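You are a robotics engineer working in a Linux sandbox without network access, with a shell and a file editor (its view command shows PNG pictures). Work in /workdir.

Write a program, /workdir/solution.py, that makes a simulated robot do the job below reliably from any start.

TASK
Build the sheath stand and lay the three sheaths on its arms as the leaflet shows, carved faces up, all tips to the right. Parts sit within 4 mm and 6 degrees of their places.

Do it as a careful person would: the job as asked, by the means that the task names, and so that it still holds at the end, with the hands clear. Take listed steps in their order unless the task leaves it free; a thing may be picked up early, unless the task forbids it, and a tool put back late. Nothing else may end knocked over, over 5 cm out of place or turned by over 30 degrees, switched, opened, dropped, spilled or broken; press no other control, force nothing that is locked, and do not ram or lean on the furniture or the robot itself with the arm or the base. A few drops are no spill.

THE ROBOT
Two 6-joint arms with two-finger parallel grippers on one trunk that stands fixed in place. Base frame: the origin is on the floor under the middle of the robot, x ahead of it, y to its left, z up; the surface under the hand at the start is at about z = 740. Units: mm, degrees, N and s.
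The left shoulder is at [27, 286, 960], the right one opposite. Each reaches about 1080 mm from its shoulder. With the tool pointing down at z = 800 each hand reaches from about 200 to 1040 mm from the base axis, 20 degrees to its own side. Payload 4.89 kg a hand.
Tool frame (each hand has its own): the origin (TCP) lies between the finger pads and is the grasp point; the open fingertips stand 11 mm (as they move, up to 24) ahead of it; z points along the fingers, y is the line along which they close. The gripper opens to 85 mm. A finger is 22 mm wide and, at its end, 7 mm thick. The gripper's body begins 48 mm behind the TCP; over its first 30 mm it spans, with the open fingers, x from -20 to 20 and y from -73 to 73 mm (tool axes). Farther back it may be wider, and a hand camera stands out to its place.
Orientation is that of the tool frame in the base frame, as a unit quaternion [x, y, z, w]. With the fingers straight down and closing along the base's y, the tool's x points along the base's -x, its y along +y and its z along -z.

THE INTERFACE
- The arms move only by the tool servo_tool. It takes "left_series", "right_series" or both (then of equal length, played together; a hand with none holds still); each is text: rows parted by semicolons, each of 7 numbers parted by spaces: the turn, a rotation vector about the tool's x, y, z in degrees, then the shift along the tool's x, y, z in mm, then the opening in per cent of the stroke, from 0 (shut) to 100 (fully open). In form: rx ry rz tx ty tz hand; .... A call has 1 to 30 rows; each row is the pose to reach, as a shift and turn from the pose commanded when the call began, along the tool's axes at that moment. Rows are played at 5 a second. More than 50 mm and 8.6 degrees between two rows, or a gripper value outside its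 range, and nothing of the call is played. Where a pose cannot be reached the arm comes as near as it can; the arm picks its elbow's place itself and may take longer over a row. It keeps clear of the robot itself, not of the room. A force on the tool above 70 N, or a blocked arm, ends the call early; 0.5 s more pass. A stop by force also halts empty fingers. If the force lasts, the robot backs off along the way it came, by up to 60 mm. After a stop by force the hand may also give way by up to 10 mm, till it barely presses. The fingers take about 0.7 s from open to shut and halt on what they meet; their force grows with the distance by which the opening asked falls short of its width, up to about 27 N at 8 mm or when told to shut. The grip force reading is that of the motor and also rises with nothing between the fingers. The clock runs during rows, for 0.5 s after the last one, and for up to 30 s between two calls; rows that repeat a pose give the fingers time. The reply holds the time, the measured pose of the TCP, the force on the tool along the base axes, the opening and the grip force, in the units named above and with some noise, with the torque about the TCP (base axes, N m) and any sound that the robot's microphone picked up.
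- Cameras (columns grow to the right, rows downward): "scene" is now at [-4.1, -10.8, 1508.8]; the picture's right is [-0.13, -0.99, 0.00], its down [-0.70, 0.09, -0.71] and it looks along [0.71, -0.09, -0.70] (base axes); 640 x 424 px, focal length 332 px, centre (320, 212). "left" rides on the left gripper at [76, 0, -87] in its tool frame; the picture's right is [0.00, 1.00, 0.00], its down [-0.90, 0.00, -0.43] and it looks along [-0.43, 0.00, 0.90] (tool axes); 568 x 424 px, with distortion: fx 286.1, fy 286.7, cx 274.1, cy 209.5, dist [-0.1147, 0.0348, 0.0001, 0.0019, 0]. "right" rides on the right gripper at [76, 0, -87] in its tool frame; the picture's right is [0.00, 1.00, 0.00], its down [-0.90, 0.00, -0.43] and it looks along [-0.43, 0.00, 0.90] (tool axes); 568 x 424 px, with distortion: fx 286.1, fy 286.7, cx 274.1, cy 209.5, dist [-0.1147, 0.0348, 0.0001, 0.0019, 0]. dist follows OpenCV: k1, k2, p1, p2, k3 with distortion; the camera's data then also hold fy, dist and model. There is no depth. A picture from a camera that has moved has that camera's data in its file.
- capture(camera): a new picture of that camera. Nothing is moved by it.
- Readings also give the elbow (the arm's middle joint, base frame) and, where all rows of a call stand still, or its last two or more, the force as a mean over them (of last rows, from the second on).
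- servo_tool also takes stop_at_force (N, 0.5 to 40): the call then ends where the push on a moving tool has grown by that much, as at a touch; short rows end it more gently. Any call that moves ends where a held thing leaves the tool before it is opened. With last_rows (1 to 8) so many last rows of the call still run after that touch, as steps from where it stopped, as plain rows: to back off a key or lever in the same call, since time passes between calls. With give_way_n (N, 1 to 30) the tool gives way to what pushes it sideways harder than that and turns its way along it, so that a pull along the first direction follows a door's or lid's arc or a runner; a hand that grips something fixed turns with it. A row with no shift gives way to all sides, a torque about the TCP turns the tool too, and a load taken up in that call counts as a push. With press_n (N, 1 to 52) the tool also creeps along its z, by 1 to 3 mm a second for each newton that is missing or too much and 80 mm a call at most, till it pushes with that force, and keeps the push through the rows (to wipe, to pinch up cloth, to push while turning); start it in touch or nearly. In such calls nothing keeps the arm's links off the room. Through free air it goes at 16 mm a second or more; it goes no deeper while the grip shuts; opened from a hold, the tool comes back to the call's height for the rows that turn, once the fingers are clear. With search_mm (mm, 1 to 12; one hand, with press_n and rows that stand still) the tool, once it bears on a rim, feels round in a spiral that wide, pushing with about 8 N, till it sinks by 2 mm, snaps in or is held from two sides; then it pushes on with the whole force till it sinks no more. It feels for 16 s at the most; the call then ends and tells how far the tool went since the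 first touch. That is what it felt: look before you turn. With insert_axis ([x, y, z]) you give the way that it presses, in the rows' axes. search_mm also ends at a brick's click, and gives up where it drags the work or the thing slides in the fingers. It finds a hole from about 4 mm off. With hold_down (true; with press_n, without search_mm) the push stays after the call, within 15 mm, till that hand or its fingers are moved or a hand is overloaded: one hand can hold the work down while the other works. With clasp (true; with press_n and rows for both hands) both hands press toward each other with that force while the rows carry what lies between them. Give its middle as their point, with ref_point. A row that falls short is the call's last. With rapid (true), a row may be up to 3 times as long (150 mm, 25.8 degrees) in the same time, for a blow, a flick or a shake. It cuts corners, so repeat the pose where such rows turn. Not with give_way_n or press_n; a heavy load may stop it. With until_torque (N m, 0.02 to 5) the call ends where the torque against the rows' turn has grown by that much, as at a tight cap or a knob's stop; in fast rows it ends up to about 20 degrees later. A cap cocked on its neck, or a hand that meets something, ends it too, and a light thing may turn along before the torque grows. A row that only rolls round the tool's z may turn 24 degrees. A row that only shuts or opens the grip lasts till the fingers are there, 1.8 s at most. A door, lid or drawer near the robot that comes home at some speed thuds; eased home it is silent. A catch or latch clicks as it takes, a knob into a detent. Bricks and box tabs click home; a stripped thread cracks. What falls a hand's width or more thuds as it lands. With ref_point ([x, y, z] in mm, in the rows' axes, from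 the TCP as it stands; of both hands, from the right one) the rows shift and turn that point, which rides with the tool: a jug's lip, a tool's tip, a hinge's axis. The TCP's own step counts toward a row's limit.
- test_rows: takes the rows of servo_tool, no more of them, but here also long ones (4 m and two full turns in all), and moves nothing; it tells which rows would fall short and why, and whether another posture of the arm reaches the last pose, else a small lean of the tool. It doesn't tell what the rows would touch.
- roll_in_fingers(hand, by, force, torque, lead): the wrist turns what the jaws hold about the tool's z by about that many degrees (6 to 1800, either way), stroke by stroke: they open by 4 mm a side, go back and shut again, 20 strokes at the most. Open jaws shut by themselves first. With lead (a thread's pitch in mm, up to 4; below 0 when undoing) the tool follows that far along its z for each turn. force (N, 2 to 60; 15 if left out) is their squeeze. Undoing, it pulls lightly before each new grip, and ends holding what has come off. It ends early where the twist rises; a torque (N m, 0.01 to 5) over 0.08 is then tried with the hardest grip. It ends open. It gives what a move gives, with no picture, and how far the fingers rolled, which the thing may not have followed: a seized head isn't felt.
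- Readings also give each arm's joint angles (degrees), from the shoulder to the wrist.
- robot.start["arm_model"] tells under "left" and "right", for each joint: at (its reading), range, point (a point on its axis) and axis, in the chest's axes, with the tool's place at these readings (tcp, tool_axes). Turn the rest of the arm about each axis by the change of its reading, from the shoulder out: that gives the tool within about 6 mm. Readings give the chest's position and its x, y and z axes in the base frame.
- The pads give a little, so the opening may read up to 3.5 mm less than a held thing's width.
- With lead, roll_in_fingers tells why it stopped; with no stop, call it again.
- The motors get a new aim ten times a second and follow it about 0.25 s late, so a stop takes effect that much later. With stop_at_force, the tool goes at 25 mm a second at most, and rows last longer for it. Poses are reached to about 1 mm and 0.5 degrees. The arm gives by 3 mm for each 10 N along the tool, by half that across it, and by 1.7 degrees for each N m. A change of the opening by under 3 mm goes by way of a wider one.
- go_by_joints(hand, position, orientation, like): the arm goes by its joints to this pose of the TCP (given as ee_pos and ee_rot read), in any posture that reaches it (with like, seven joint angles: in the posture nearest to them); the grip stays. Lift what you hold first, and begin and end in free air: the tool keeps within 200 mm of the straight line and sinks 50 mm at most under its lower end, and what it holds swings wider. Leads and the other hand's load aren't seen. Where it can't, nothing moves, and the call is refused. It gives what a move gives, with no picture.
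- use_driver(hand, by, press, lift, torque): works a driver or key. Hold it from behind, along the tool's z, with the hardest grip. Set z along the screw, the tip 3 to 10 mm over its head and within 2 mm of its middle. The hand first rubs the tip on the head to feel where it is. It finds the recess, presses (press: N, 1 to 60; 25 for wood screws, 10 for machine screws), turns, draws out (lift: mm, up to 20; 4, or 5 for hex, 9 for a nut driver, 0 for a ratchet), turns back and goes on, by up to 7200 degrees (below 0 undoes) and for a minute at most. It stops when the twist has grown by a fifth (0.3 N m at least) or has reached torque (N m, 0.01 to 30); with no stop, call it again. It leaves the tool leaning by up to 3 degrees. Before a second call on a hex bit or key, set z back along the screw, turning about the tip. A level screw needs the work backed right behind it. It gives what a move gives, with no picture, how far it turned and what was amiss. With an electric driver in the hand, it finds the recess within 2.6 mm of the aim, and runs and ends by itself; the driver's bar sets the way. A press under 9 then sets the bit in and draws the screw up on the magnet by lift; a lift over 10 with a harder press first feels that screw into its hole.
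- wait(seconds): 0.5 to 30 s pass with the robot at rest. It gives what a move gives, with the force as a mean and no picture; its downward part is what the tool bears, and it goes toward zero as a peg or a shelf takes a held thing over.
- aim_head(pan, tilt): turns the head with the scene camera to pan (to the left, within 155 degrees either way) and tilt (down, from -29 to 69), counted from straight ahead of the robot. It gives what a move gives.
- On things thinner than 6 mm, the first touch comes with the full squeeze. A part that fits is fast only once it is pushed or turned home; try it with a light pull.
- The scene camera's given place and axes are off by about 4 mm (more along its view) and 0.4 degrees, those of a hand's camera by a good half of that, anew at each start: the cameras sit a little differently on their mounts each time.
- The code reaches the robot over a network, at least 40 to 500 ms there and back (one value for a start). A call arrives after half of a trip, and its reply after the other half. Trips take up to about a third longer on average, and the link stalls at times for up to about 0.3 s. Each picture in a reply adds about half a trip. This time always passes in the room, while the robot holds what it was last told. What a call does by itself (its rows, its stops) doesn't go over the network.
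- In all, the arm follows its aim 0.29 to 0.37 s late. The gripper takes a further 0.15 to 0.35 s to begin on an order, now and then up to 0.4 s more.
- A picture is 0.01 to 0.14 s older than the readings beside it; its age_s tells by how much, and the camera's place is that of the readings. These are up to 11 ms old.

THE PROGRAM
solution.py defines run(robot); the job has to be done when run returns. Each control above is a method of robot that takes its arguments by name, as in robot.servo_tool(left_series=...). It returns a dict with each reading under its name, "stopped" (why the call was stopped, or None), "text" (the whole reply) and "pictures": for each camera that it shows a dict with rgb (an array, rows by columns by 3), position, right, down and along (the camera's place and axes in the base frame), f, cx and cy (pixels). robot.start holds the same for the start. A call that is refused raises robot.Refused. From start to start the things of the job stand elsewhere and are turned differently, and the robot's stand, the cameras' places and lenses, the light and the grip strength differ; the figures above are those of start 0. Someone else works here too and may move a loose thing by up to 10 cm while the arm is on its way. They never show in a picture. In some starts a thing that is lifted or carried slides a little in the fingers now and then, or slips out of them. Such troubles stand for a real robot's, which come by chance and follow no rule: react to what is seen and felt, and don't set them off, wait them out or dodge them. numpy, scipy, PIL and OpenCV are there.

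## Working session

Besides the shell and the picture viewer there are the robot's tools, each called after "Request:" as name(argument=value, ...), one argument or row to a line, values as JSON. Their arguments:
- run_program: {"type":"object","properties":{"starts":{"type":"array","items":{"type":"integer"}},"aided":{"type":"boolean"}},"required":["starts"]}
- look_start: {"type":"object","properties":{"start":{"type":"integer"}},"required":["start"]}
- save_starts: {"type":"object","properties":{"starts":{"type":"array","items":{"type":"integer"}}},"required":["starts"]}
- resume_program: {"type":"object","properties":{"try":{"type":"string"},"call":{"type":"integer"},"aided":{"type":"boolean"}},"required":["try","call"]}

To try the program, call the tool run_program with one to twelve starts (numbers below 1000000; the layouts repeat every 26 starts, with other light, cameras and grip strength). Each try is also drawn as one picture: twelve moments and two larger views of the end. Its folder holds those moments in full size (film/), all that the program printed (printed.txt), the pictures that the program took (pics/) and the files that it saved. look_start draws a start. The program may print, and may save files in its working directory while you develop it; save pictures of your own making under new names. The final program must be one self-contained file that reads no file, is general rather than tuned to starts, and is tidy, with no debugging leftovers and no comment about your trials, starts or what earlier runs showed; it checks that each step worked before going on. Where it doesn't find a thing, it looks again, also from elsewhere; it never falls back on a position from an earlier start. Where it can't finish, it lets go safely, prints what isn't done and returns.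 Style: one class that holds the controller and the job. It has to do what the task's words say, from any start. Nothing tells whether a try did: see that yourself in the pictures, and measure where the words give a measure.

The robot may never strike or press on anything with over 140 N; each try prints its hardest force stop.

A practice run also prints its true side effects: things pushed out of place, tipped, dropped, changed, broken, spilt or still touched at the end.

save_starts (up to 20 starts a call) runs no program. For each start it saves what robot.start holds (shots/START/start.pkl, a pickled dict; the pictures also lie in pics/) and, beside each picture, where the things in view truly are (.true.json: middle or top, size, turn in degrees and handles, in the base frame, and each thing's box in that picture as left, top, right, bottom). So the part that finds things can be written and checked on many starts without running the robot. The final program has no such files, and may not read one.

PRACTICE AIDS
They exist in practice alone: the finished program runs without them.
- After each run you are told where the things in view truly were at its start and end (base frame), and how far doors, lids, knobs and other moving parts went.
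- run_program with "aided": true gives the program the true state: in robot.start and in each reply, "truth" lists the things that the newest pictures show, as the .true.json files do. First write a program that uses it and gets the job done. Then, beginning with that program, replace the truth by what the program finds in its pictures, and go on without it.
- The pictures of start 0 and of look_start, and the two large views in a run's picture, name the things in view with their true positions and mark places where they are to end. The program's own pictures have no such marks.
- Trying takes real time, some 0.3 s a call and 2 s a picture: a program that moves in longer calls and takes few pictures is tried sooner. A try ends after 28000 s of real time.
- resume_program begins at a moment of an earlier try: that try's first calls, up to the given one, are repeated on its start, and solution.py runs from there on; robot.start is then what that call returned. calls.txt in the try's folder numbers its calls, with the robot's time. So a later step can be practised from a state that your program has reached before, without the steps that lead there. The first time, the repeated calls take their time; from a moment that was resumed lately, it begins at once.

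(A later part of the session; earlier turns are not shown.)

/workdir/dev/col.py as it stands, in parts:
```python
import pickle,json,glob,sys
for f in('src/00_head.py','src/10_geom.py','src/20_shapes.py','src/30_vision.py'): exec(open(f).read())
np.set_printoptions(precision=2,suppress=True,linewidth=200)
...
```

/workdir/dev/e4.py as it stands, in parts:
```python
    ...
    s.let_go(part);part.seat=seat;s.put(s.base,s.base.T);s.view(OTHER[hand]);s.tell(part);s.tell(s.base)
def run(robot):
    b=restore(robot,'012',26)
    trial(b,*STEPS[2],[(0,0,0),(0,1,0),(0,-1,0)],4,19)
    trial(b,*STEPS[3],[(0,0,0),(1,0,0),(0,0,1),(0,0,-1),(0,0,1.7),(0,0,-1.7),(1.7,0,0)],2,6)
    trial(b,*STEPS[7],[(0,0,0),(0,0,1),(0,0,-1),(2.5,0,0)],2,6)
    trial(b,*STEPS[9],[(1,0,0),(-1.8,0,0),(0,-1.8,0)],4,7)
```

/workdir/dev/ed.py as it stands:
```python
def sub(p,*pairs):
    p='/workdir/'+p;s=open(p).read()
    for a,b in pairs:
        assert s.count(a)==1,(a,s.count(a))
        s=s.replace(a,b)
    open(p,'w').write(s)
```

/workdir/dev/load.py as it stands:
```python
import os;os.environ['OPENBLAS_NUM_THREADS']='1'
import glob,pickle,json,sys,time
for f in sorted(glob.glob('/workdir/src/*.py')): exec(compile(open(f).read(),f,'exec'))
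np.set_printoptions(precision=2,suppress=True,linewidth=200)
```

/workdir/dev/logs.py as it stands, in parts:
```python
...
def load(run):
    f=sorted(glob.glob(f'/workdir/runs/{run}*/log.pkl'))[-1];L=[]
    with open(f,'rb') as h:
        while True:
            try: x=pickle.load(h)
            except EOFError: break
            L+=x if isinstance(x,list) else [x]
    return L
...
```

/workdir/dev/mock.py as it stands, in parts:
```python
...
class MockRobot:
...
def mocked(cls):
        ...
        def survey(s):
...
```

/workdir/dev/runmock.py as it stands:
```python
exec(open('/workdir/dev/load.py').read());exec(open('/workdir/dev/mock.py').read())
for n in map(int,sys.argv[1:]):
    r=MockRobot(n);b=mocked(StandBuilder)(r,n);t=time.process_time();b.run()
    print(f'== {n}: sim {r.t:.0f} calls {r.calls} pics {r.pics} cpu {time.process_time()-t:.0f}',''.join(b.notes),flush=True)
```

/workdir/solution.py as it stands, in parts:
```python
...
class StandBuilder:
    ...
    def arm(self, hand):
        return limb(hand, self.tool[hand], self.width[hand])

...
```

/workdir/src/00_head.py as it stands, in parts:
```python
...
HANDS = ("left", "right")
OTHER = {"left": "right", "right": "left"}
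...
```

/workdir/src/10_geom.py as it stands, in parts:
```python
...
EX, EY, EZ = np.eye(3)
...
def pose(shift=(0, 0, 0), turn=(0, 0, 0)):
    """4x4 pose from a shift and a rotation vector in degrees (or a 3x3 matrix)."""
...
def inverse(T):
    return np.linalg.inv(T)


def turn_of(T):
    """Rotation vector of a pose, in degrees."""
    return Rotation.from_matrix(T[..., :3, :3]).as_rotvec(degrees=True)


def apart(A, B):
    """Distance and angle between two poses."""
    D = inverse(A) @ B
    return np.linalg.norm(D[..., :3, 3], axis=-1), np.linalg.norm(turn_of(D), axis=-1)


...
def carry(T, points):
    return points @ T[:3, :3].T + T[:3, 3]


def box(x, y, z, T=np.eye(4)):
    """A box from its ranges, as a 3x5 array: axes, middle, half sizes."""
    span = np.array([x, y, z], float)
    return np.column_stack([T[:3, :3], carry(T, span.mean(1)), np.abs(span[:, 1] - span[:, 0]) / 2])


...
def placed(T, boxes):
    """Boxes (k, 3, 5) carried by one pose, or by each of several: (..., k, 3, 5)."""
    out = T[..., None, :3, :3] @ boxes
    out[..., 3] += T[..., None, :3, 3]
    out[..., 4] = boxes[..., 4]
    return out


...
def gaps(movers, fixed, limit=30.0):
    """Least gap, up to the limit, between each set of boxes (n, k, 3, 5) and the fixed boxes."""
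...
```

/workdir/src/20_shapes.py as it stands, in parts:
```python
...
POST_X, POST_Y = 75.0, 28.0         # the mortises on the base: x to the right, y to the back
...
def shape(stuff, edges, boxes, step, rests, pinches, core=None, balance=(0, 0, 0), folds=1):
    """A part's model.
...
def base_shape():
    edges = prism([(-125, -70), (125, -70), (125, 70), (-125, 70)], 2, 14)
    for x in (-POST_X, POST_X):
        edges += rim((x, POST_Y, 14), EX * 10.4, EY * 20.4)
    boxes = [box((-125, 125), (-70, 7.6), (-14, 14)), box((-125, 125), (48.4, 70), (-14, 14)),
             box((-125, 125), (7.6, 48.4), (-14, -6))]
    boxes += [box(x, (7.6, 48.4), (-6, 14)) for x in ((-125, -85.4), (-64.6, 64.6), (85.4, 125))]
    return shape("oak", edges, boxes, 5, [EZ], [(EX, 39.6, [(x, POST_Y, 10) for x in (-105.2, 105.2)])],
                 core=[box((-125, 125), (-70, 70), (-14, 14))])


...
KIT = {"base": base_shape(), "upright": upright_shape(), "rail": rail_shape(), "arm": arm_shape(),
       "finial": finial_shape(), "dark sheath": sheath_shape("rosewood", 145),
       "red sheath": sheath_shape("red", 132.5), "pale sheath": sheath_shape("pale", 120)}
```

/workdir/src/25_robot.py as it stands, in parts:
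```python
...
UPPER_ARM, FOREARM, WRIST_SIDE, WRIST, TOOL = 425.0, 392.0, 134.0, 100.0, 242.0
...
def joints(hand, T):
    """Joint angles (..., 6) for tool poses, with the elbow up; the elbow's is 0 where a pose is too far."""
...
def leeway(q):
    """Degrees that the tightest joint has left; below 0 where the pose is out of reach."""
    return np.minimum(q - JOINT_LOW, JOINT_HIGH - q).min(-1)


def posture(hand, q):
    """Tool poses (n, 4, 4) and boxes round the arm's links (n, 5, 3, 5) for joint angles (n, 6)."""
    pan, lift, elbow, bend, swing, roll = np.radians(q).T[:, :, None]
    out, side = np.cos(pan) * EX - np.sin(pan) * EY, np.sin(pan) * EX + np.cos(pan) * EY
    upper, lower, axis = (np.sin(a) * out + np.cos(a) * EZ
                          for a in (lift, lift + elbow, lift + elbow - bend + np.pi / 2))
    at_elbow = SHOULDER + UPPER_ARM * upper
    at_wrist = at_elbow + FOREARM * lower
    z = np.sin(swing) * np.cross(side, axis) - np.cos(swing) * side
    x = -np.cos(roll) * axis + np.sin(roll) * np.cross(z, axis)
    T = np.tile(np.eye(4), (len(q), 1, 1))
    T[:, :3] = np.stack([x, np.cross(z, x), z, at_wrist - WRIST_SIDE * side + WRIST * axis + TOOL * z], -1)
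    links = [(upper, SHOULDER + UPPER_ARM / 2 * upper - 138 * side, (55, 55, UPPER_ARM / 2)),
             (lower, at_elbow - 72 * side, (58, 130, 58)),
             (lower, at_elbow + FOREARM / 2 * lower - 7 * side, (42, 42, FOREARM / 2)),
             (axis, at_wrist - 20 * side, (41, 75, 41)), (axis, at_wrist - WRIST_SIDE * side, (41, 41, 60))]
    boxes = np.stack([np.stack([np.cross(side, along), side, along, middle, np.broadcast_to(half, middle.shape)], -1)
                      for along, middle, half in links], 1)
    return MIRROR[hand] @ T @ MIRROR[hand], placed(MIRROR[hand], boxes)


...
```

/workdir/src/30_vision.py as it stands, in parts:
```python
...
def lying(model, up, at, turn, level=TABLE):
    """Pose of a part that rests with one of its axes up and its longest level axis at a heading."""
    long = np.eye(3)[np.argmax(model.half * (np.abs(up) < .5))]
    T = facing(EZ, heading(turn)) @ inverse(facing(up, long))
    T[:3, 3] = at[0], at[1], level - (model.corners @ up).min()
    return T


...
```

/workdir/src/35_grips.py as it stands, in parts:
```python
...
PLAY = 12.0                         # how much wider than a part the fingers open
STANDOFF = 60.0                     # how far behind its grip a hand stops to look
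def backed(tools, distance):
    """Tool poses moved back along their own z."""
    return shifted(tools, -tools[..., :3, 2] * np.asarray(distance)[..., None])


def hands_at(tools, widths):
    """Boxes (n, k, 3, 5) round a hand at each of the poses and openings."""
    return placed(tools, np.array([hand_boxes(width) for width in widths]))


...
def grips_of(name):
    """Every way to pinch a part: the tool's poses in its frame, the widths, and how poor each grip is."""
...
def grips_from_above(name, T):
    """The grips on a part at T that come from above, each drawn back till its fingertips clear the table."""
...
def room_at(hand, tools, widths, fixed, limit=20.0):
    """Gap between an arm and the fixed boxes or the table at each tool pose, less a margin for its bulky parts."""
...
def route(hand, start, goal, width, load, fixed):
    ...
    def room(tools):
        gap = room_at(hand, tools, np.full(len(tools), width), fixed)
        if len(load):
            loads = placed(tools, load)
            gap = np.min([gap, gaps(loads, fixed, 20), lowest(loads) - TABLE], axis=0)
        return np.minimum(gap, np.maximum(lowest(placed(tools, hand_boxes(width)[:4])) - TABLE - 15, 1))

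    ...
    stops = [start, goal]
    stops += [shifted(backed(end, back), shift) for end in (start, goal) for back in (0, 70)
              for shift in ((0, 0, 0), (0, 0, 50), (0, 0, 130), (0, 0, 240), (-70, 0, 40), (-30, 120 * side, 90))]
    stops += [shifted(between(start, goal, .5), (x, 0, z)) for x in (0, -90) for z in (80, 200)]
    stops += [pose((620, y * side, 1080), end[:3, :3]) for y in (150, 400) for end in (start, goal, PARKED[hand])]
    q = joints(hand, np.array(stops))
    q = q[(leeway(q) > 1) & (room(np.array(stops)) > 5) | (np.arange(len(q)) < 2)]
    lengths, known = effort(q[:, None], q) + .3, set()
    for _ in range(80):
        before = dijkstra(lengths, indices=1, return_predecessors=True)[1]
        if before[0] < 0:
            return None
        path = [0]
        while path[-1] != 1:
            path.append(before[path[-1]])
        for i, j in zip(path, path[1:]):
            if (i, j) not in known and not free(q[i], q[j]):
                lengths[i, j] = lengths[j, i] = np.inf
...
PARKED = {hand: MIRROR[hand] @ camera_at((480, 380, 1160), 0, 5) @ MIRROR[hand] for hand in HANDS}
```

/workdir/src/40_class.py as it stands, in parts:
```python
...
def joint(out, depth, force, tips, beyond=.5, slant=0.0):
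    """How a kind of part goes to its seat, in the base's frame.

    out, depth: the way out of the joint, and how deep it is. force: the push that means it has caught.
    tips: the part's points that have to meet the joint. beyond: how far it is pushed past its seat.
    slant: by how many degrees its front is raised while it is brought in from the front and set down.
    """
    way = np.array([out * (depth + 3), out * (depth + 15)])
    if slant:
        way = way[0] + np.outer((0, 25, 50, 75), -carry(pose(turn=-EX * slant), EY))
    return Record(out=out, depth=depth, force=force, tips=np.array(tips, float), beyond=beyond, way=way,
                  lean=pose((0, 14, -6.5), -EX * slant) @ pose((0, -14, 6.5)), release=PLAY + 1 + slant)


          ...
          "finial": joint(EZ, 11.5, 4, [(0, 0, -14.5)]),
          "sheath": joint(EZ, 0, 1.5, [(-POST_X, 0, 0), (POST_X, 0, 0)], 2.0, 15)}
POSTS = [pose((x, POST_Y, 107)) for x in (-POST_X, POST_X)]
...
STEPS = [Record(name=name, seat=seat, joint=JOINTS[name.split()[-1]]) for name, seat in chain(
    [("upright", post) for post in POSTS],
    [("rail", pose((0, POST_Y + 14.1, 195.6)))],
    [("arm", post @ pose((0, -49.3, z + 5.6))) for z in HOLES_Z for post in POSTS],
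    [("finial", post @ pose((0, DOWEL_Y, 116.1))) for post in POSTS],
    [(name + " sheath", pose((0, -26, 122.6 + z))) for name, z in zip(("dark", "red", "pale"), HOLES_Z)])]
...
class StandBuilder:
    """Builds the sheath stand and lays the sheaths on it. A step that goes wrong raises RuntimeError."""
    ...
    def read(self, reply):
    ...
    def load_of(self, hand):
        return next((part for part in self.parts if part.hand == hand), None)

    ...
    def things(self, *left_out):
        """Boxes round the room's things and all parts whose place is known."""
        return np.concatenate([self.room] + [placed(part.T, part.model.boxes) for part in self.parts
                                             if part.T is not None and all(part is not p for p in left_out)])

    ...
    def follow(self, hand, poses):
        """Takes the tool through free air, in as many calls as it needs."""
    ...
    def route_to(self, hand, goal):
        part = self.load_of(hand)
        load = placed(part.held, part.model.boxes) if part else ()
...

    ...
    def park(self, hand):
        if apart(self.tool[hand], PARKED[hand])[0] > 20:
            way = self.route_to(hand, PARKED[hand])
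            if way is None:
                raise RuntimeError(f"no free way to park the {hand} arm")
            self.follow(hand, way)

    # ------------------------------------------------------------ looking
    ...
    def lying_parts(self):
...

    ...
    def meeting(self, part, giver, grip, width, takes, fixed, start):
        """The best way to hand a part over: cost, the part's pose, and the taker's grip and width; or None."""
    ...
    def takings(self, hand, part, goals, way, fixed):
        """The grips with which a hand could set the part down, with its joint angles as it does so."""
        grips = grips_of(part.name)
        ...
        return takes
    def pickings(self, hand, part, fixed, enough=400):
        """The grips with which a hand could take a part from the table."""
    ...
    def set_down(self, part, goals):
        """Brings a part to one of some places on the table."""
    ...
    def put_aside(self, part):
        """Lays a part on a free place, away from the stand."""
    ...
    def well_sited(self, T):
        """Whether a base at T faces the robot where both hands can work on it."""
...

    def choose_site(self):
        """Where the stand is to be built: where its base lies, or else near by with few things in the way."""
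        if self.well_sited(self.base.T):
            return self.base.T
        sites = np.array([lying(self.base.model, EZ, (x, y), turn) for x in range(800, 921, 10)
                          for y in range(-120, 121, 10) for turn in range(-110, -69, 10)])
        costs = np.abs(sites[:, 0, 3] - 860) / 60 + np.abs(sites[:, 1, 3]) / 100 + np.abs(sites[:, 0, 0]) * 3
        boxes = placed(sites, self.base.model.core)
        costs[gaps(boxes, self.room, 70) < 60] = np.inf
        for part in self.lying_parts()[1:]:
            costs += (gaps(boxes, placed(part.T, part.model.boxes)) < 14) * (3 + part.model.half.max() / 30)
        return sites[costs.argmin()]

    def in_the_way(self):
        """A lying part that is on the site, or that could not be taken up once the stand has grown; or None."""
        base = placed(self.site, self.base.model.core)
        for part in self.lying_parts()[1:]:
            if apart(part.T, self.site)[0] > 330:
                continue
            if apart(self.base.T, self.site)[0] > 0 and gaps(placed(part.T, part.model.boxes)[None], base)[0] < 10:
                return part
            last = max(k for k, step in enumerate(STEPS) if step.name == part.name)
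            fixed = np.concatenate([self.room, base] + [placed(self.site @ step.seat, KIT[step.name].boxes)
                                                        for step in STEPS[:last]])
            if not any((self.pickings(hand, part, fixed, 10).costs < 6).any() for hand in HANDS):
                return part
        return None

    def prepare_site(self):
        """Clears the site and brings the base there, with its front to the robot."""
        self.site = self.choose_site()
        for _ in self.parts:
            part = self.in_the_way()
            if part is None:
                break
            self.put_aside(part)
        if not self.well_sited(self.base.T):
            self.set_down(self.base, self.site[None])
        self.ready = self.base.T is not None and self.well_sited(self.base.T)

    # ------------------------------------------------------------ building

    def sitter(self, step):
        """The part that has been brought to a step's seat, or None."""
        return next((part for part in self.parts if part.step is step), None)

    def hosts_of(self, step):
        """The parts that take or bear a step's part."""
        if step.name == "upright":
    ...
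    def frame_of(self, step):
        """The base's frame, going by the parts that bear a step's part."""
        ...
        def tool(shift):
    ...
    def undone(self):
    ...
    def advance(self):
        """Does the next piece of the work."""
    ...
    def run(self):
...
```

```bash
cd /workdir && cat > /tmp/p.py <<'EOF'
exec(open('/workdir/dev/ed.py').read())
sub('src/25_robot.py',("(axis, at_wrist - WRIST_SIDE * side, (41, 41, 60))","(axis, at_wrist - WRIST_SIDE * side, (41, 41, 54))"))
sub('src/40_class.py',("-carry(pose(turn=-EX * slant), EY))","-carry(pose(turn=-EX * 15), EY))"),("2.0, 15)}","2.0, 18)}"))
open('/workdir/src/40_class.py','a').write('\n\ndef run(robot):\n    StandBuilder(robot).run()\n')
EOF
python3 /tmp/p.py; (python3 dev/runmock.py 0 1 2 3 4 5 6 > /tmp/m0.txt 2>&1 & python3 dev/runmock.py 7 8 9 10 11 12 13 > /tmp/m1.txt 2>&1; wait); cat /tmp/m0.txt /tmp/m1.txt
```

```text
Still running in the background as job /tmp/bash_jobs.1000/f2ab4390fdb5 (pid 3201).
```

```bash
cat /tmp/m0.txt /tmp/m1.txt
```

```text
Trouble: no free way to park the left arm
Trouble: no free way to park the left arm
Trouble: no free way to park the left arm
Trouble: no free way to park the left arm
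Trouble: no free way to park the left arm
Trouble: no free way to park the left arm
Trouble: no free way to park the left arm
Trouble: no free way to park the left arm
Trouble: no free way to park the left arm
Trouble: no free way to park the left arm
Trouble: no free way to park the left arm
Trouble: no free way to park the left arm
Trouble: no free way to park the left arm
Trouble: no free way to park the left arm
Trouble: no free way to park the left arm
The stand is built.
== 0: sim 592 calls 263 pics 123 cpu 189  arm:r(down 723,-485) fin:l(down 623,265) bas:r(down 830,-60,-90) upr:l>r upr:l>r rai:l arm:r arm:r arm:r arm:r arm:l arm:r fin:l fin:l dar:r9>l-40 red:r-24>l30 pal:r-24>l30
Trouble: no way to take the base
Trouble: no way to take the base
Trouble: no way to take the base
Trouble: no way to take the base
Trouble: no way to take the base
Trouble: no way to take the base
Trouble: no way to take the base
Trouble: no way to take the base
Trouble: no way to take the base
Trouble: no way to take the base
Trouble: no way to take the base
Trouble: no way to take the base
Trouble: no way to take the base
Trouble: no way to take the base
Trouble: no way to take the base
Not done: upright, upright, rail, arm, arm, arm, arm, arm, arm, finial, finial, dark sheath, red sheath, pale sheath
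== 1: sim 324 calls 150 pics 90 cpu 23 
The stand is built.
== 2: sim 535 calls 223 pics 116 cpu 74  upr:l upr:l>r rai:l>r arm:l arm:r arm:l arm:r arm:l arm:r fin:l fin:l dar:r-23>l30 red:r-23>l30 pal:r-22>l30
The stand is built.
== 3: sim 589 calls 251 pics 124 cpu 94  fin:l(down 661,225) bas:l(down 900,60,-90) upr:l upr:l>r rai:l>r arm:l arm:l arm:l arm:r arm:l arm:l>r fin:l fin:l dar:r-22>l40 red:r-22>l40 pal:r-23>l30
Trouble: no free way to park the left arm
Trouble: no free way to park the left arm
Trouble: no free way to park the left arm
Trouble: no free way to park the left arm
Trouble: no free way to park the left arm
Trouble: no free way to park the left arm
Trouble: no free way to park the left arm
Trouble: no free way to park the left arm
Trouble: no free way to park the left arm
Trouble: no free way to park the left arm
Trouble: no free way to park the left arm
Trouble: no free way to park the left arm
Trouble: no free way to park the left arm
Trouble: no free way to park the left arm
Trouble: no free way to park the left arm
The stand is built.
== 4: sim 612 calls 262 pics 121 cpu 148  fin:r(down 822,-476) upr:l>r upr:l>r rai:l>r arm:r arm:r arm:r arm:r arm:l arm:r>l fin:r fin:l dar:r2>l-40 red:r-22>l40 pal:r-22>l40
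The stand is built.
== 7: sim 579 calls 241 pics 121 cpu 93  bas:l(down 870,40,-90) upr:l>r upr:l>r rai:l arm:l arm:r arm:l arm:l arm:l arm:l>r fin:l fin:l dar:r-23>l30 red:r-22>l40 pal:r-23>l30
The stand is built.
== 8: sim 557 calls 232 pics 119 cpu 71  bas:l(down 920,40,-90) upr:l upr:l>r rai:l>r arm:l arm:r arm:l arm:r arm:l arm:r fin:l fin:l dar:r-22>l40 red:r-23>l30 pal:r-22>l30
Trouble: no way to take the base
Trouble: no way to take the base
Trouble: no way to take the base
Trouble: no way to take the base
Trouble: no way to take the base
Trouble: no way to take the base
Trouble: no way to take the base
Trouble: no way to take the base
Trouble: no way to take the base
Trouble: no way to take the base
Trouble: no way to take the base
Trouble: no way to take the base
Trouble: no way to take the base
Trouble: no way to take the base
Trouble: no way to take the base
Not done: upright, upright, rail, arm, arm, arm, arm, arm, arm, finial, finial, dark sheath, red sheath, pale sheath
== 9: sim 324 calls 150 pics 90 cpu 27 
The stand is built.
== 10: sim 560 calls 233 pics 119 cpu 85  bas:l(down 860,60,-90) upr:l>r upr:l>r rai:l arm:l arm:l arm:l arm:l arm:l arm:r fin:l fin:l dar:r-22>l40 red:r9>l-40 pal:r-23>l30
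Trouble: no free way for the right arm
Trouble: no free way for the right arm
Trouble: no free way to park the left arm
Trouble: no free way to park the left arm
Trouble: no free way to park the left arm
Trouble: no free way to park the left arm
Trouble: no free way to park the left arm
Trouble: no free way to park the left arm
Trouble: no free way to park the left arm
Trouble: no free way to park the left arm
Trouble: no free way to park the left arm
Trouble: no free way to park the left arm
Trouble: no free way to park the left arm
Trouble: no free way to park the left arm
Trouble: no free way to park the left arm
The stand is built.
== 11: sim 557 calls 251 pics 124 cpu 138  bas:l(down 860,0,-90) upr:l upr:l>r rai:l arm:l arm:r arm:l arm:r arm:l arm:r fin:l fin:l dar:r-22>l40 red:r10(down 838,-382) red:r-22>l40 pal:r-23>l30
Trouble: no way to take the base
Trouble: no way to take the base
Trouble: no way to take the base
Trouble: no way to take the base
Trouble: no way to take the base
Trouble: no way to take the base
Trouble: no way to take the base
Trouble: no way to take the base
Trouble: no way to take the base
Trouble: no way to take the base
Trouble: no way to take the base
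Trouble: no way to take the base
Trouble: no way to take the base
Trouble: no way to take the base
Trouble: no way to take the base
Not done: upright, upright, rail, arm, arm, arm, arm, arm, arm, finial, finial, dark sheath, red sheath, pale sheath
== 12: sim 324 calls 150 pics 90 cpu 22 
The stand is built.
== 13: sim 564 calls 236 pics 119 cpu 91  bas:r(down 860,0,-90) upr:l>r upr:l>r rai:l arm:l arm:r arm:l arm:r arm:l arm:l fin:l fin:l dar:r-22>l40 red:r10>l-40 pal:r-23>l30
```

```bash
cd /workdir && cat > dev/t.py <<'EOF'
exec(open('/workdir/dev/load.py').read());exec(open('/workdir/dev/mock.py').read())
for n in map(int,sys.argv[1:]):
    r=MockRobot(n);b=mocked(StandBuilder)(r,n);b.survey();b.site=b.choose_site()
    print(n,'base',b.base.T[:3,3],turn_of(b.base.T),'site',b.site[:3,3],turn_of(b.site),'leaflet',b.room[0][:,3], b.in_the_way() and b.in_the_way().name)
    part=b.base;fixed=b.things(part)
    g=grips_from_above('base',part.T)
    for k in range(len(g.costs)):
        T=(part.T@g.tools[k])[None];H=hands_at(T,[g.widths[k]+PLAY])
        print('  ',g.tools[k][:3,3],g.tools[k][:3,2],g.tools[k][:3,1],[(h,leeway(joints(h,T)).round(),leeway(joints(h,b.site@g.tools[k][None])).round(),room_at(h,T,[g.widths[k]+PLAY],fixed).round(),room_at(h,backed(T,60),[g.widths[k]+PLAY],fixed).round()) for h in HANDS] and ' '.join(f"{h[0]} {leeway(joints(h,T))[0]:.0f} {leeway(joints(h,b.site@g.tools[k])):.0f} room {room_at(h,T,[g.widths[k]+PLAY],fixed)[0]:.0f} {room_at(h,backed(T,60),[g.widths[k]+PLAY],fixed)[0]:.0f}" for h in HANDS))
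EOF
python3 dev/t.py 1 9 12 | cut -c1-200
```

```text
1 base [988. -81. 754.] [  0.   0. -71.] site [920. -70. 754.] [  0.   0. -90.] leaflet [1182.12  -81.    875.88] None
   [-105.2    31.62   19.94] [ 0.   -0.34 -0.94] [1. 0. 0.] l -17 -17 room -99 -99 r -17 -17 room -99 -99
   [-105.2    29.84   20.41] [ 0.   -0.17 -0.98] [1. 0. 0.] l -17 -17 room -99 -99 r -17 -17 room -99 -99
   [-105.2    28.     20.57] [ 0. -0. -1.] [1. 0. 0.] l -17 -17 room -99 -99 r -17 -17 room -99 -99
   [-105.2    26.16   20.41] [ 0.    0.17 -0.98] [1. 0. 0.] l -17 -17 room -99 -99 r -17 -17 room -99 -99
   [-105.2    24.38   19.94] [ 0.    0.34 -0.94] [1. 0. 0.] l -17 7 room -99 -99 r -17 -17 room -99 -99
   [-105.2    31.62   19.94] [ 0.   -0.34 -0.94] [-1.  0.  0.] l -17 -17 room -99 -99 r -17 -17 room -99 -99
   [-105.2    29.84   20.41] [ 0.   -0.17 -0.98] [-1.  0.  0.] l -17 -17 room -99 -99 r -17 -17 room -99 -99
   [-105.2    28.     20.57] [ 0. -0. -1.] [-1.  0.  0.] l -17 -17 room -99 -99 r -17 -17 room -99 -99
   [-105.2    26.16   20.41] [ 0.    0.17 -0.98] [-1.  0.  0.] l -17 -17 room -99 -99 r -17 -17 room -99 -99
   [-105.2    24.38   19.94] [ 0.    0.34 -0.94] [-1.  0.  0.] l -17 15 room -99 -99 r -17 -17 room -99 -99
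   [105.2   31.62  19.94] [ 0.   -0.34 -0.94] [1. 0. 0.] l -17 -17 room -99 -99 r -17 -17 room -99 -99
   [105.2   29.84  20.41] [ 0.   -0.17 -0.98] [1. 0. 0.] l -17 -17 room -99 -99 r -17 -17 room -99 -99
   [105.2   28.    20.57] [ 0. -0. -1.] [1. 0. 0.] l -17 -17 room -99 -99 r -17 -6 room -99 -99
   [105.2   26.16  20.41] [ 0.    0.17 -0.98] [1. 0. 0.] l -17 -17 room -99 -99 r -17 -2 room -99 -99
   [105.2   24.38  19.94] [ 0.    0.34 -0.94] [1. 0. 0.] l -17 -17 room -99 -99 r -17 -2 room -99 -99
   [105.2   31.62  19.94] [ 0.   -0.34 -0.94] [-1.  0.  0.] l -17 -17 room -99 -99 r -17 -17 room -99 -99
   [105.2   29.84  20.41] [ 0.   -0.17 -0.98] [-1.  0.  0.] l -17 -17 room -99 -99 r -17 -17 room -99 -99
   [105.2   28.    20.57] [ 0. -0. -1.] [-1.  0.  0.] l -17 -17 room -99 -99 r -17 -6 room -99 -99
   [105.2   26.16  20.41] [ 0.    0.17 -0.98] [-1.  0.  0.] l -17 -17 room -99 -99 r -17 22 room -99 -99
   [105.2   24.38  19.94] [ 0.    0.34 -0.94] [-1.  0.  0.] l -17 -17 room -99 -99 r -17 35 room -99 -99
9 base [919.  -8. 754.] [  0.   0. 119.] site [860.   0. 754.] [  0.   0. -90.] leaflet [1128.06   -8.    875.88] None
   [-105.2    31.62   19.94] [ 0.   -0.34 -0.94] [1. 0. 0.] l -17 -17 room -99 -99 r 31 -17 room 20 20
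   [-105.2    29.84   20.41] [ 0.   -0.17 -0.98] [1. 0. 0.] l -17 -17 room -99 -99 r 15 -17 room 20 20
   [-105.2    28.     20.57] [ 0. -0. -1.] [1. 0. 0.] l -17 3 room -99 -99 r -17 -17 room -99 -99
   [-105.2    26.16   20.41] [ 0.    0.17 -0.98] [1. 0. 0.] l -17 4 room -99 -99 r -17 -17 room -99 -99
   [-105.2    24.38   19.94] [ 0.    0.34 -0.94] [1. 0. 0.] l -17 4 room -99 -99 r -17 4 room -99 -99
   [-105.2    31.62   19.94] [ 0.   -0.34 -0.94] [-1.  0.  0.] l -17 -17 room -99 -99 r 10 -17 room 20 20
   [-105.2    29.84   20.41] [ 0.   -0.17 -0.98] [-1.  0.  0.] l -17 -17 room -99 -99 r 10 -17 room 20 20
   [-105.2    28.     20.57] [ 0. -0. -1.] [-1.  0.  0.] l -17 19 room -99 -99 r -17 -17 room -99 -99
   [-105.2    26.16   20.41] [ 0.    0.17 -0.98] [-1.  0.  0.] l -17 34 room -99 -99 r -17 -17 room -99 -99
   [-105.2    24.38   19.94] [ 0.    0.34 -0.94] [-1.  0.  0.] l -17 45 room -99 -99 r -17 4 room -99 -99
   [105.2   31.62  19.94] [ 0.   -0.34 -0.94] [1. 0. 0.] l 40 -17 room 20 20 r 35 -17 room 20 20
   [105.2   29.84  20.41] [ 0.   -0.17 -0.98] [1. 0. 0.] l 38 -17 room 20 20 r 21 -17 room 20 20
   [105.2   28.    20.57] [ 0. -0. -1.] [1. 0. 0.] l 30 -17 room 20 20 r -13 3 room -99 -99
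   [105.2   26.16  20.41] [ 0.    0.17 -0.98] [1. 0. 0.] l 18 -17 room 20 20 r -17 4 room -99 -99
   [105.2   24.38  19.94] [ 0.    0.34 -0.94] [1. 0. 0.] l -1 4 room -99 -99 r -17 4 room -99 -99
   [105.2   31.62  19.94] [ 0.   -0.34 -0.94] [-1.  0.  0.] l 38 -17 room 20 20 r -4 -17 room -99 -99
   [105.2   29.84  20.41] [ 0.   -0.17 -0.98] [-1.  0.  0.] l 37 -17 room 20 20 r -4 -17 room -99 -99
   [105.2   28.    20.57] [ 0. -0. -1.] [-1.  0.  0.] l 30 -17 room 20 20 r -13 19 room -99 -99
   [105.2   26.16  20.41] [ 0.    0.17 -0.98] [-1.  0.  0.] l 18 -17 room 20 20 r -17 34 room -99 -99
   [105.2   24.38  19.94] [ 0.    0.34 -0.94] [-1.  0.  0.] l -1 4 room -99 -99 r -17 45 room -99 -99
12 base [930.  26. 754.] [  0.   0. 104.] site [900.   0. 754.] [  0.   0. -90.] leaflet [1115.39   26.    875.88] None
   [-105.2    31.62   19.94] [ 0.   -0.34 -0.94] [1. 0. 0.] l -17 -17 room -99 -99 r 33 -17 room 20 20
   [-105.2    29.84   20.41] [ 0.   -0.17 -0.98] [1. 0. 0.] l -17 -17 room -99 -99 r 18 -17 room 20 20
   [-105.2    28.     20.57] [ 0. -0. -1.] [1. 0. 0.] l -17 -10 room -99 -99 r -17 -17 room -99 -99
   [-105.2    26.16   20.41] [ 0.    0.17 -0.98] [1. 0. 0.] l -17 3 room -99 -99 r -17 -17 room -99 -99
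   [-105.2    24.38   19.94] [ 0.    0.34 -0.94] [1. 0. 0.] l -17 3 room -99 -99 r -17 -17 room -99 -99
   [-105.2    31.62   19.94] [ 0.   -0.34 -0.94] [-1.  0.  0.] l -17 -17 room -99 -99 r -8 -17 room -99 -99
   [-105.2    29.84   20.41] [ 0.   -0.17 -0.98] [-1.  0.  0.] l -17 -17 room -99 -99 r -8 -17 room -99 -99
   [-105.2    28.     20.57] [ 0. -0. -1.] [-1.  0.  0.] l -17 -10 room -99 -99 r -17 -17 room -99 -99
   [-105.2    26.16   20.41] [ 0.    0.17 -0.98] [-1.  0.  0.] l -17 20 room -99 -99 r -17 -17 room -99 -99
   [-105.2    24.38   19.94] [ 0.    0.34 -0.94] [-1.  0.  0.] l -17 34 room -99 -99 r -17 -17 room -99 -99
   [105.2   31.62  19.94] [ 0.   -0.34 -0.94] [1. 0. 0.] l 46 -17 room 20 20 r 10 -17 room 20 20
   [105.2   29.84  20.41] [ 0.   -0.17 -0.98] [1. 0. 0.] l 38 -17 room 20 20 r -17 -17 room -99 -99
   [105.2   28.    20.57] [ 0. -0. -1.] [1. 0. 0.] l 25 -17 room 20 20 r -17 -10 room -99 -99
   [105.2   26.16  20.41] [ 0.    0.17 -0.98] [1. 0. 0.] l 6 -17 room 20 -99 r -17 3 room -99 -99
   [105.2   24.38  19.94] [ 0.    0.34 -0.94] [1. 0. 0.] l -17 -17 room -99 -99 r -17 3 room -99 -99
   [105.2   31.62  19.94] [ 0.   -0.34 -0.94] [-1.  0.  0.] l 17 -17 room 20 20 r 3 -17 room 20 20
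   [105.2   29.84  20.41] [ 0.   -0.17 -0.98] [-1.  0.  0.] l 17 -17 room 20 20 r -17 -17 room -99 -99
   [105.2   28.    20.57] [ 0. -0. -1.] [-1.  0.  0.] l 16 -17 room 20 20 r -17 -10 room -99 -99
   [105.2   26.16  20.41] [ 0.    0.17 -0.98] [-1.  0.  0.] l 6 -17 room 20 -99 r -17 20 room -99 -99
   [105.2   24.38  19.94] [ 0.    0.34 -0.94] [-1.  0.  0.] l -17 -17 room -99 -99 r -17 34 room -99 -99
```

```bash
cd /workdir && cat > /tmp/p.py <<'EOF'
exec(open('/workdir/dev/ed.py').read())
sub('src/20_shapes.py',("""    return shape("oak", edges, boxes, 5, [EZ], [(EX, 39.6, [(x, POST_Y, 10) for x in (-105.2, 105.2)])],
                 core=[box((-125, 125), (-70, 70), (-14, 14))])""",
"""    points = [(x, POST_Y + y, 10) for x in (-105.2, 105.2) for y in (-3, 0, 3)]
    return shape("oak", edges, boxes, 5, [EZ], [(EX, 39.6, points)], core=[box((-125, 125), (-70, 70), (-14, 14))],
                 balance=(0, POST_Y, 0))"""))
s=open('/workdir/src/40_class.py').read()
a=s.index("    def choose_site(self):");b=s.index("    # ------------------------------------------------------------ building")
new='''    def choose_site(self):
        """Where the base is to go next: to a good site with few things in the way, or else toward one."""
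        if self.well_sited(self.base.T):
            return self.base.T
        sites = np.array([lying(self.base.model, EZ, (x, y), turn) for x in range(800, 981, 10)
                          for y in range(-120, 121, 15) for turn in range(0, 360, 10)])
        boxes, askew = placed(sites, self.base.model.core), np.degrees(np.arccos(np.clip(-sites[:, 1, 0], -1, 1)))
        costs = (np.abs(sites[:, 0, 3] - 860) / 60 + np.abs(sites[:, 1, 3]) / 100 + askew / 10
                 + 30 * ((askew > 21) | (sites[:, 0, 3] > 925)))
        for part in self.lying_parts()[1:]:
            costs += (gaps(boxes, placed(part.T, part.model.boxes)) < 14) * (3 + part.model.half.max() / 30)
        reached = np.zeros(len(sites), bool)
        for hand in HANDS:
            for grip in self.pickings(hand, self.base, self.things(self.base)).tools:
                ends = np.array([sites @ grip, backed(sites @ grip, STANDOFF)])
                reached |= leeway(joints(hand, ends)).min(0) > 7
        costs[~reached | (gaps(boxes, self.room, 70) < 60)] = np.inf
        if np.isinf(costs.min()):
            raise RuntimeError("no way to move the base")
        return sites[costs.argmin()]

    def in_the_way(self):
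        """A lying part that is on the site, or that could not be taken up once the stand has grown; or None."""
        base = placed(self.site, self.base.model.core)
        for part in self.lying_parts()[1:]:
            if self.site is not self.base.T and gaps(placed(part.T, part.model.boxes)[None], base)[0] < 10:
                return part
            if self.well_sited(self.site) and apart(part.T, self.site)[0] < 330:
                last = max(k for k, step in enumerate(STEPS) if step.name == part.name)
                fixed = np.concatenate([self.room, base] + [placed(self.site @ step.seat, KIT[step.name].boxes)
                                                            for step in STEPS[:last]])
                if not any((self.pickings(hand, part, fixed, 10).costs < 6).any() for hand in HANDS):
                    return part
        return None

    def prepare_site(self):
        """Clears the site and brings the base there, with its front to the robot."""
        self.site = self.choose_site()
        for _ in self.parts:
            part = self.in_the_way()
            if part is None:
                break
            self.put_aside(part)
        if self.well_sited(self.base.T):
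            self.ready = True
        else:
            self.set_down(self.base, self.site[None])

'''
s=s[:a]+new+s[b:]
s=s.replace("if self.site is not self.base.T and gaps(","if not self.well_sited(self.base.T) and gaps(")
open('/workdir/src/40_class.py','w').write(s)
EOF
python3 /tmp/p.py; cat > dev/t.py <<'EOF'
exec(open('/workdir/dev/load.py').read());exec(open('/workdir/dev/mock.py').read())
print(np.unique(np.round(np.array([[*T[1:3,3],*T[1:3,2]] for T in grips_of('base').tools]),2),axis=0))
for n in map(int,sys.argv[1:]):
    r=MockRobot(n);b=mocked(StandBuilder)(r,n);b.survey();t=time.process_time()
    try:
        for k in range(4):
            if not b.ready: b.prepare_site()
    except RuntimeError as e: print(e)
    print(n,b.ready,round(time.process_time()-t),''.join(b.notes),flush=True)
EOF
kill -- -$(cat /tmp/bash_jobs.1000/f2ab4390fdb5/pid); (python3 dev/t.py 0 1 3 6 7 8 9 10 11 12 13 >/tmp/m0.txt 2>&1 & python3 dev/t.py 14 15 16 17 18 19 20 21 22 23 24 25 2 4 5 > /tmp/m1.txt 2>&1; wait); cat /tmp/m0.txt /tmp/m1.txt
```

```text
[[21.38 19.94  0.34 -0.94]
 [23.16 20.41  0.17 -0.98]
 [24.38 19.94  0.34 -0.94]
 [25.   20.57 -0.   -1.  ]
 [26.16 20.41  0.17 -0.98]
 [26.84 20.41 -0.17 -0.98]
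 [27.38 19.94  0.34 -0.94]
 [28.   20.57 -0.   -1.  ]
 [28.62 19.94 -0.34 -0.94]
 [29.16 20.41  0.17 -0.98]
 [29.84 20.41 -0.17 -0.98]
 [31.   20.57 -0.   -1.  ]
 [31.62 19.94 -0.34 -0.94]
 [32.84 20.41 -0.17 -0.98]
 [34.62 19.94 -0.34 -0.94]]
0 True 14  arm:r(down 723,-485) fin:l(down 623,265) bas:r(down 830,-60,-90)
no way to move the base
1 False 6 
3 True 10  fin:l(down 661,225) bas:l(down 900,60,-90)
6 True 18  arm:l(down 691,416) bas:l(down 910,120,180) arm:r(down 691,-184) bas:l(down 880,75,-90)
7 True 9  bas:l(down 870,45,-90)
8 True 9  bas:l(down 920,45,-90)
9 True 8  bas:r(down 870,-30,-110)
10 True 8  bas:l(down 860,60,-90)
11 True 8  bas:l(down 860,0,-90)
12 True 12  arm:r(down 656,-397) arm:r(down 706,-447) arm:r(down 656,-347) bas:r(down 800,-30,-100)
13 True 7  bas:r(down 860,0,-90)
[[21.38 19.94  0.34 -0.94]
 [23.16 20.41  0.17 -0.98]
 [24.38 19.94  0.34 -0.94]
 [25.   20.57 -0.   -1.  ]
 [26.16 20.41  0.17 -0.98]
 [26.84 20.41 -0.17 -0.98]
 [27.38 19.94  0.34 -0.94]
 [28.   20.57 -0.   -1.  ]
 [28.62 19.94 -0.34 -0.94]
 [29.16 20.41  0.17 -0.98]
 [29.84 20.41 -0.17 -0.98]
 [31.   20.57 -0.   -1.  ]
 [31.62 19.94 -0.34 -0.94]
 [32.84 20.41 -0.17 -0.98]
 [34.62 19.94 -0.34 -0.94]]
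14 True 3 
15 True 1 
16 True 11  arm:l(down 699,528) arm:l(down 899,478) bas:l(down 820,90,-90)
17 True 0 
18 True 8  bas:l(down 870,45,-90)
19 True 1 
20 True 8  bas:l(down 920,75,-90)
21 True 9  bas:l(down 860,45,-90)
22 True 9  bas:r(down 860,0,-90)
23 True 3  fin:r(down 676,-258)
24 True 1 
25 True 2  fin:l(down 847,447)
2 True 1 
4 True 2  fin:r(down 822,-476)
5 True 1 bash: kill: (-3201) - No such process
```

```bash
cd /workdir && cat > /tmp/p.py <<'EOF'
exec(open('/workdir/dev/ed.py').read())
sub('src/20_shapes.py',("points = [(x, POST_Y + y, 10) for x in (-105.2, 105.2) for y in (-3, 0, 3)]","points = [(x, POST_Y, z) for x in (-105.2, 105.2) for z in (10, 12.5)]"))
EOF
python3 /tmp/p.py; (python3 dev/t.py 0 1 3 6 7  >/tmp/m0.txt 2>&1 & python3 dev/t.py 9 12 16 20 > /tmp/m1.txt 2>&1; wait); cat /tmp/m0.txt; tail -4 /tmp/m1.txt; cat /tmp/bash_jobs.1000/f2ab4390fdb5/stdout | grep -v Trouble | tail -22 | grep -E '== (5|6)'
```

```text
[[21.2  20.6   0.64 -0.77]
 [22.71 21.66  0.5  -0.87]
 [24.38 19.94  0.34 -0.94]
 [24.38 22.44  0.34 -0.94]
 [26.16 20.41  0.17 -0.98]
 [26.16 22.91  0.17 -0.98]
 [28.   20.57 -0.   -1.  ]
 [28.   23.07 -0.   -1.  ]
 [29.84 20.41 -0.17 -0.98]
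 [29.84 22.91 -0.17 -0.98]
 [31.62 19.94 -0.34 -0.94]
 [31.62 22.44 -0.34 -0.94]
 [33.29 21.66 -0.5  -0.87]
 [34.8  20.6  -0.64 -0.77]]
0 True 14  arm:r(down 723,-485) fin:l(down 623,265) bas:r(down 830,-60,-90)
1 True 9  arm:r(down 748,-465) bas:r(down 910,-90,-80)
3 True 10  fin:l(down 661,225) bas:l(down 900,60,-90)
6 True 16  arm:l(down 691,416) bas:l(down 900,105,-10) bas:l(down 920,75,-80)
7 True 8  bas:l(down 870,45,-90)
9 True 11  bas:r(down 870,-30,-110)
12 True 13  arm:l(down 656,478) arm:r(down 656,-372) arm:r(down 656,-422) bas:l(down 800,30,-100)
16 True 11  arm:l(down 699,528) arm:l(down 899,478) bas:l(down 820,90,-90)
20 True 8  bas:l(down 920,75,-90)
== 5: sim 568 calls 233 pics 118 cpu 81  upr:r>l upr:l>r rai:l>r arm:l arm:l arm:l arm:l arm:l arm:l fin:l fin:l dar:r-23>l30 red:r-23>l30 pal:r-23>l30
== 6: sim 343 calls 160 pics 93 cpu 26  arm:l(down 691,-9)
```

```bash
cd /workdir && cat > dev/snap.py <<'EOF'
def snapshot(b):
    import copy
    d={k:v for k,v in vars(b).items() if k in ('mounts','mount_weights','table_hue','room','zone','site','ready','reviewed','opening','tool','width','drift','tries')}
    d['parts']=[{k:(([i for i,s in enumerate(STEPS) if s is v] or [None])[0] if k=='step' else v) for k,v in vars(p).items() if k!='model'} for p in b.parts]
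    return copy.deepcopy(d)
def apply_snapshot(b,d):
    import copy
    d=copy.deepcopy(d)
    for p,e in zip(b.parts,d.pop('parts')):
        vars(p).update(e);p.step=None if e['step'] is None else STEPS[e['step']]
    vars(b).update(d)
    return b
EOF
cat > dev/runmock.py <<'EOF'
exec(open('/workdir/dev/load.py').read());exec(open('/workdir/dev/mock.py').read());exec(open('/workdir/dev/snap.py').read())
import traceback
for n in map(int,sys.argv[1:]):
    r=MockRobot(n);b=mocked(StandBuilder)(r,n);t=time.process_time()
    try:
        while not b.reviewed: b.advance()
        for h in HANDS: b.park(h)
    except RuntimeError as e:
        print('FAIL',e,[f.name for f in traceback.extract_tb(e.__traceback__)][1:]);pickle.dump(snapshot(b),open(f'/tmp/fail{n}.pkl','wb'))
    print(f'== {n}: sim {r.t:.0f} calls {r.calls} pics {r.pics} cpu {time.process_time()-t:.0f}',''.join(b.notes),flush=True)
EOF
(python3 dev/runmock.py 4 9 >/tmp/m0.txt 2>&1 & python3 dev/runmock.py 11 12 > /tmp/m1.txt 2>&1; wait); cat /tmp/m0.txt /tmp/m1.txt
```

```text
FAIL no free way to park the left arm ['advance', 'review', 'park']
== 4: sim 593 calls 246 pics 121 cpu 85  fin:r(down 822,-476) upr:l>r upr:l>r rai:l>r arm:r arm:r arm:r arm:r arm:l arm:r>l fin:r fin:l dar:r2>l-40 red:r-22>l40 pal:r-22>l40
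== 9: sim 577 calls 242 pics 121 cpu 86  bas:r(down 870,-30,-110) upr:l>r upr:l>r rai:l>r arm:l arm:r arm:l arm:r arm:l arm:r fin:l fin:l dar:r-23>l30 red:r-36>l20 pal:r-22>l30
FAIL no free way for the right arm ['advance', 'mount', 'fetch', 'hand_over', 'travel']
== 11: sim 414 calls 179 pics 98 cpu 71  bas:l(down 860,0,-90) upr:l upr:l>r rai:l arm:l arm:r arm:l arm:r arm:l arm:r fin:l fin:l dar:r-22>l40 red:r10
FAIL no free way for the right arm ['advance', 'mount', 'fetch', 'hand_over', 'travel']
== 12: sim 488 calls 207 pics 107 cpu 76  arm:l(down 656,478) arm:r(down 656,-372) arm:r(down 656,-422) bas:l(down 800,30,-100) upr:l upr:l>r rai:l arm:l arm:l arm:l arm:r arm:l arm:r fin:l fin:l dar:r-24>l30 red:r10
```

```bash
cd /workdir && cat > dev/t.py <<'EOF'
exec(open('/workdir/dev/load.py').read());exec(open('/workdir/dev/mock.py').read());exec(open('/workdir/dev/snap.py').read())
def get(n):
    r=MockRobot(n);b=apply_snapshot(mocked(StandBuilder)(r,n),pickle.load(open(f'/tmp/fail{n}.pkl','rb')));r.T=dict(b.tool);r.w=dict(b.width);return b
b=get(4)
for h in HANDS: print(h,b.tool[h][:3,3],b.tool[h][:3,2],joints(h,b.tool[h]),b.opening[h])
print(room_at('left',b.tool['left'][None],[85],b.things()),room_at('left',b.tool['left'][None],[85],b.arm('right')),room_at('left',PARKED['left'][None],[85],b.arm('right')),b.route_to('right',PARKED['right']) is not None)
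for n in (11,12):
    b=get(n);part=b.load_of('right');st=b.undone()[0];f=st.joint;way=f.way@b.base.T[:3,:3].T;goals=b.frame_of(st)@st.seat@KIT[st.name].twins@f.lean
    takes=b.takings('left',part,goals,way,b.things(part));plan=b.meeting(part,'right',inverse(part.held),part.width,takes,b.things(part),joints('right',b.tool['right']))
    G=plan.T@inverse(part.held)
    print(b.tool['right'][:3,3],joints('right',b.tool['right']),G[:3,3],joints('right',G),'part',plan.T[:3,3],plan.T[:3,0],plan.T[:3,2])
    for T in (b.tool['right'],G):
        print(room_at('right',T[None],[part.width],b.things(part)),room_at('right',T[None],[part.width],b.arm('left')),gaps(placed(T@part.held,part.model.boxes)[None],b.things(part)),gaps(placed(T@part.held,part.model.boxes)[None],b.arm('left')))
EOF
python3 dev/t.py
```

```text
left [ 812.87 -140.    963.97] [ 0.95 -0.   -0.31] [ 36.9   63.67  57.42 188.98 124.82 -76.94] 85.0
right [ 843.94  -82.25 1051.73] [ 0.28 -0.31 -0.91] [ 20.64  50.26  36.26  95.79 112.94 -51.38] 50.0934306569343
[20.] [20.] [20.] True
[ 785.83 -183.74  812.01] [  8.53  42.82  89.99 152.72  91.89   5.19] [ 682.92 -141.56  898.89] [  5.92  35.21  79.36 101.76  71.03 -41.36] part [ 683.22 -130.    880.  ] [-0.59 -0.76  0.27] [ 0.47 -0.04  0.88]
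[20.] [20.] [16.26] [30.]
[20.] [20.] [30.] [30.]
[ 880.81 -200.75  812.01] [  6.63  52.31  70.84 142.99  92.6    7.17] [651.73 138.47 885.19] [ 19.16  47.49  84.37 149.55  34.57 -52.58] part [651.08 160.   880.  ] [-0.16 -0.8  -0.57] [ 0.17 -0.6   0.78]
[20.] [20.] [28.75] [30.]
[20.] [20.] [30.] [30.]
```

```bash
cd /workdir && cat > /tmp/p.py <<'EOF'
exec(open('/workdir/dev/ed.py').read())
sub('src/35_grips.py',("    for _ in range(80):\n        before","    for _ in range(400):\n        before"))
sub('src/40_class.py',("""        if apart(self.tool[hand], PARKED[hand])[0] > 20:
            way = self.route_to(hand, PARKED[hand])
            if way is None:
                raise RuntimeError(f"no free way to park the {hand} arm")
            self.follow(hand, way)
""","""        \"\"\"Takes an arm out of the way; if the other one bars it, that goes first.\"\"\"
        for mover in (hand, OTHER[hand], hand):
            if apart(self.tool[hand], PARKED[hand])[0] > 20:
                self.follow(mover, self.route_to(mover, PARKED[mover]) or [])
        if apart(self.tool[hand], PARKED[hand])[0] > 20:
            raise RuntimeError(f"no free way to park the {hand} arm")
"""))
EOF
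python3 /tmp/p.py; cat >> dev/t.py <<'EOF'
    t=time.process_time();w=b.route_to('right',G);print(w and len(w),time.process_time()-t)
    if w: print(np.array(w)[::3,:3,3])
EOF
python3 dev/t.py
```

```text
left [ 812.87 -140.    963.97] [ 0.95 -0.   -0.31] [ 36.9   63.67  57.42 188.98 124.82 -76.94] 85.0
right [ 843.94  -82.25 1051.73] [ 0.28 -0.31 -0.91] [ 20.64  50.26  36.26  95.79 112.94 -51.38] 50.0934306569343
[20.] [20.] [20.] True
[ 785.83 -183.74  812.01] [  8.53  42.82  89.99 152.72  91.89   5.19] [ 682.92 -141.56  898.89] [  5.92  35.21  79.36 101.76  71.03 -41.36] part [ 683.22 -130.    880.  ] [-0.59 -0.76  0.27] [ 0.47 -0.04  0.88]
[20.] [20.] [16.26] [30.]
[20.] [20.] [30.] [30.]
16 0.9128893899999999
[[ 781.86 -205.35  840.66]
 [ 757.48 -267.43  920.47]
 [ 721.08 -282.73  959.05]
 [ 680.29 -218.64  941.39]
 [ 630.63 -159.84  937.26]
 [ 682.92 -141.56  898.89]]
[ 880.81 -200.75  812.01] [  6.63  52.31  70.84 142.99  92.6    7.17] [651.73 138.47 885.19] [ 19.16  47.49  84.37 149.55  34.57 -52.58] part [651.08 160.   880.  ] [-0.16 -0.8  -0.57] [ 0.17 -0.6   0.78]
[20.] [20.] [28.75] [30.]
[20.] [20.] [30.] [30.]
23 2.310939747
[[ 876.28 -221.91  840.18]
 [ 851.66 -282.9   919.65]
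 [ 826.17 -283.04  975.13]
 [ 812.29 -171.91 1002.09]
 [ 780.66  -65.09 1035.93]
 [ 740.73   24.19 1011.21]
 [ 690.84   97.36  962.63]
 [ 652.22  138.65  910.15]]
```

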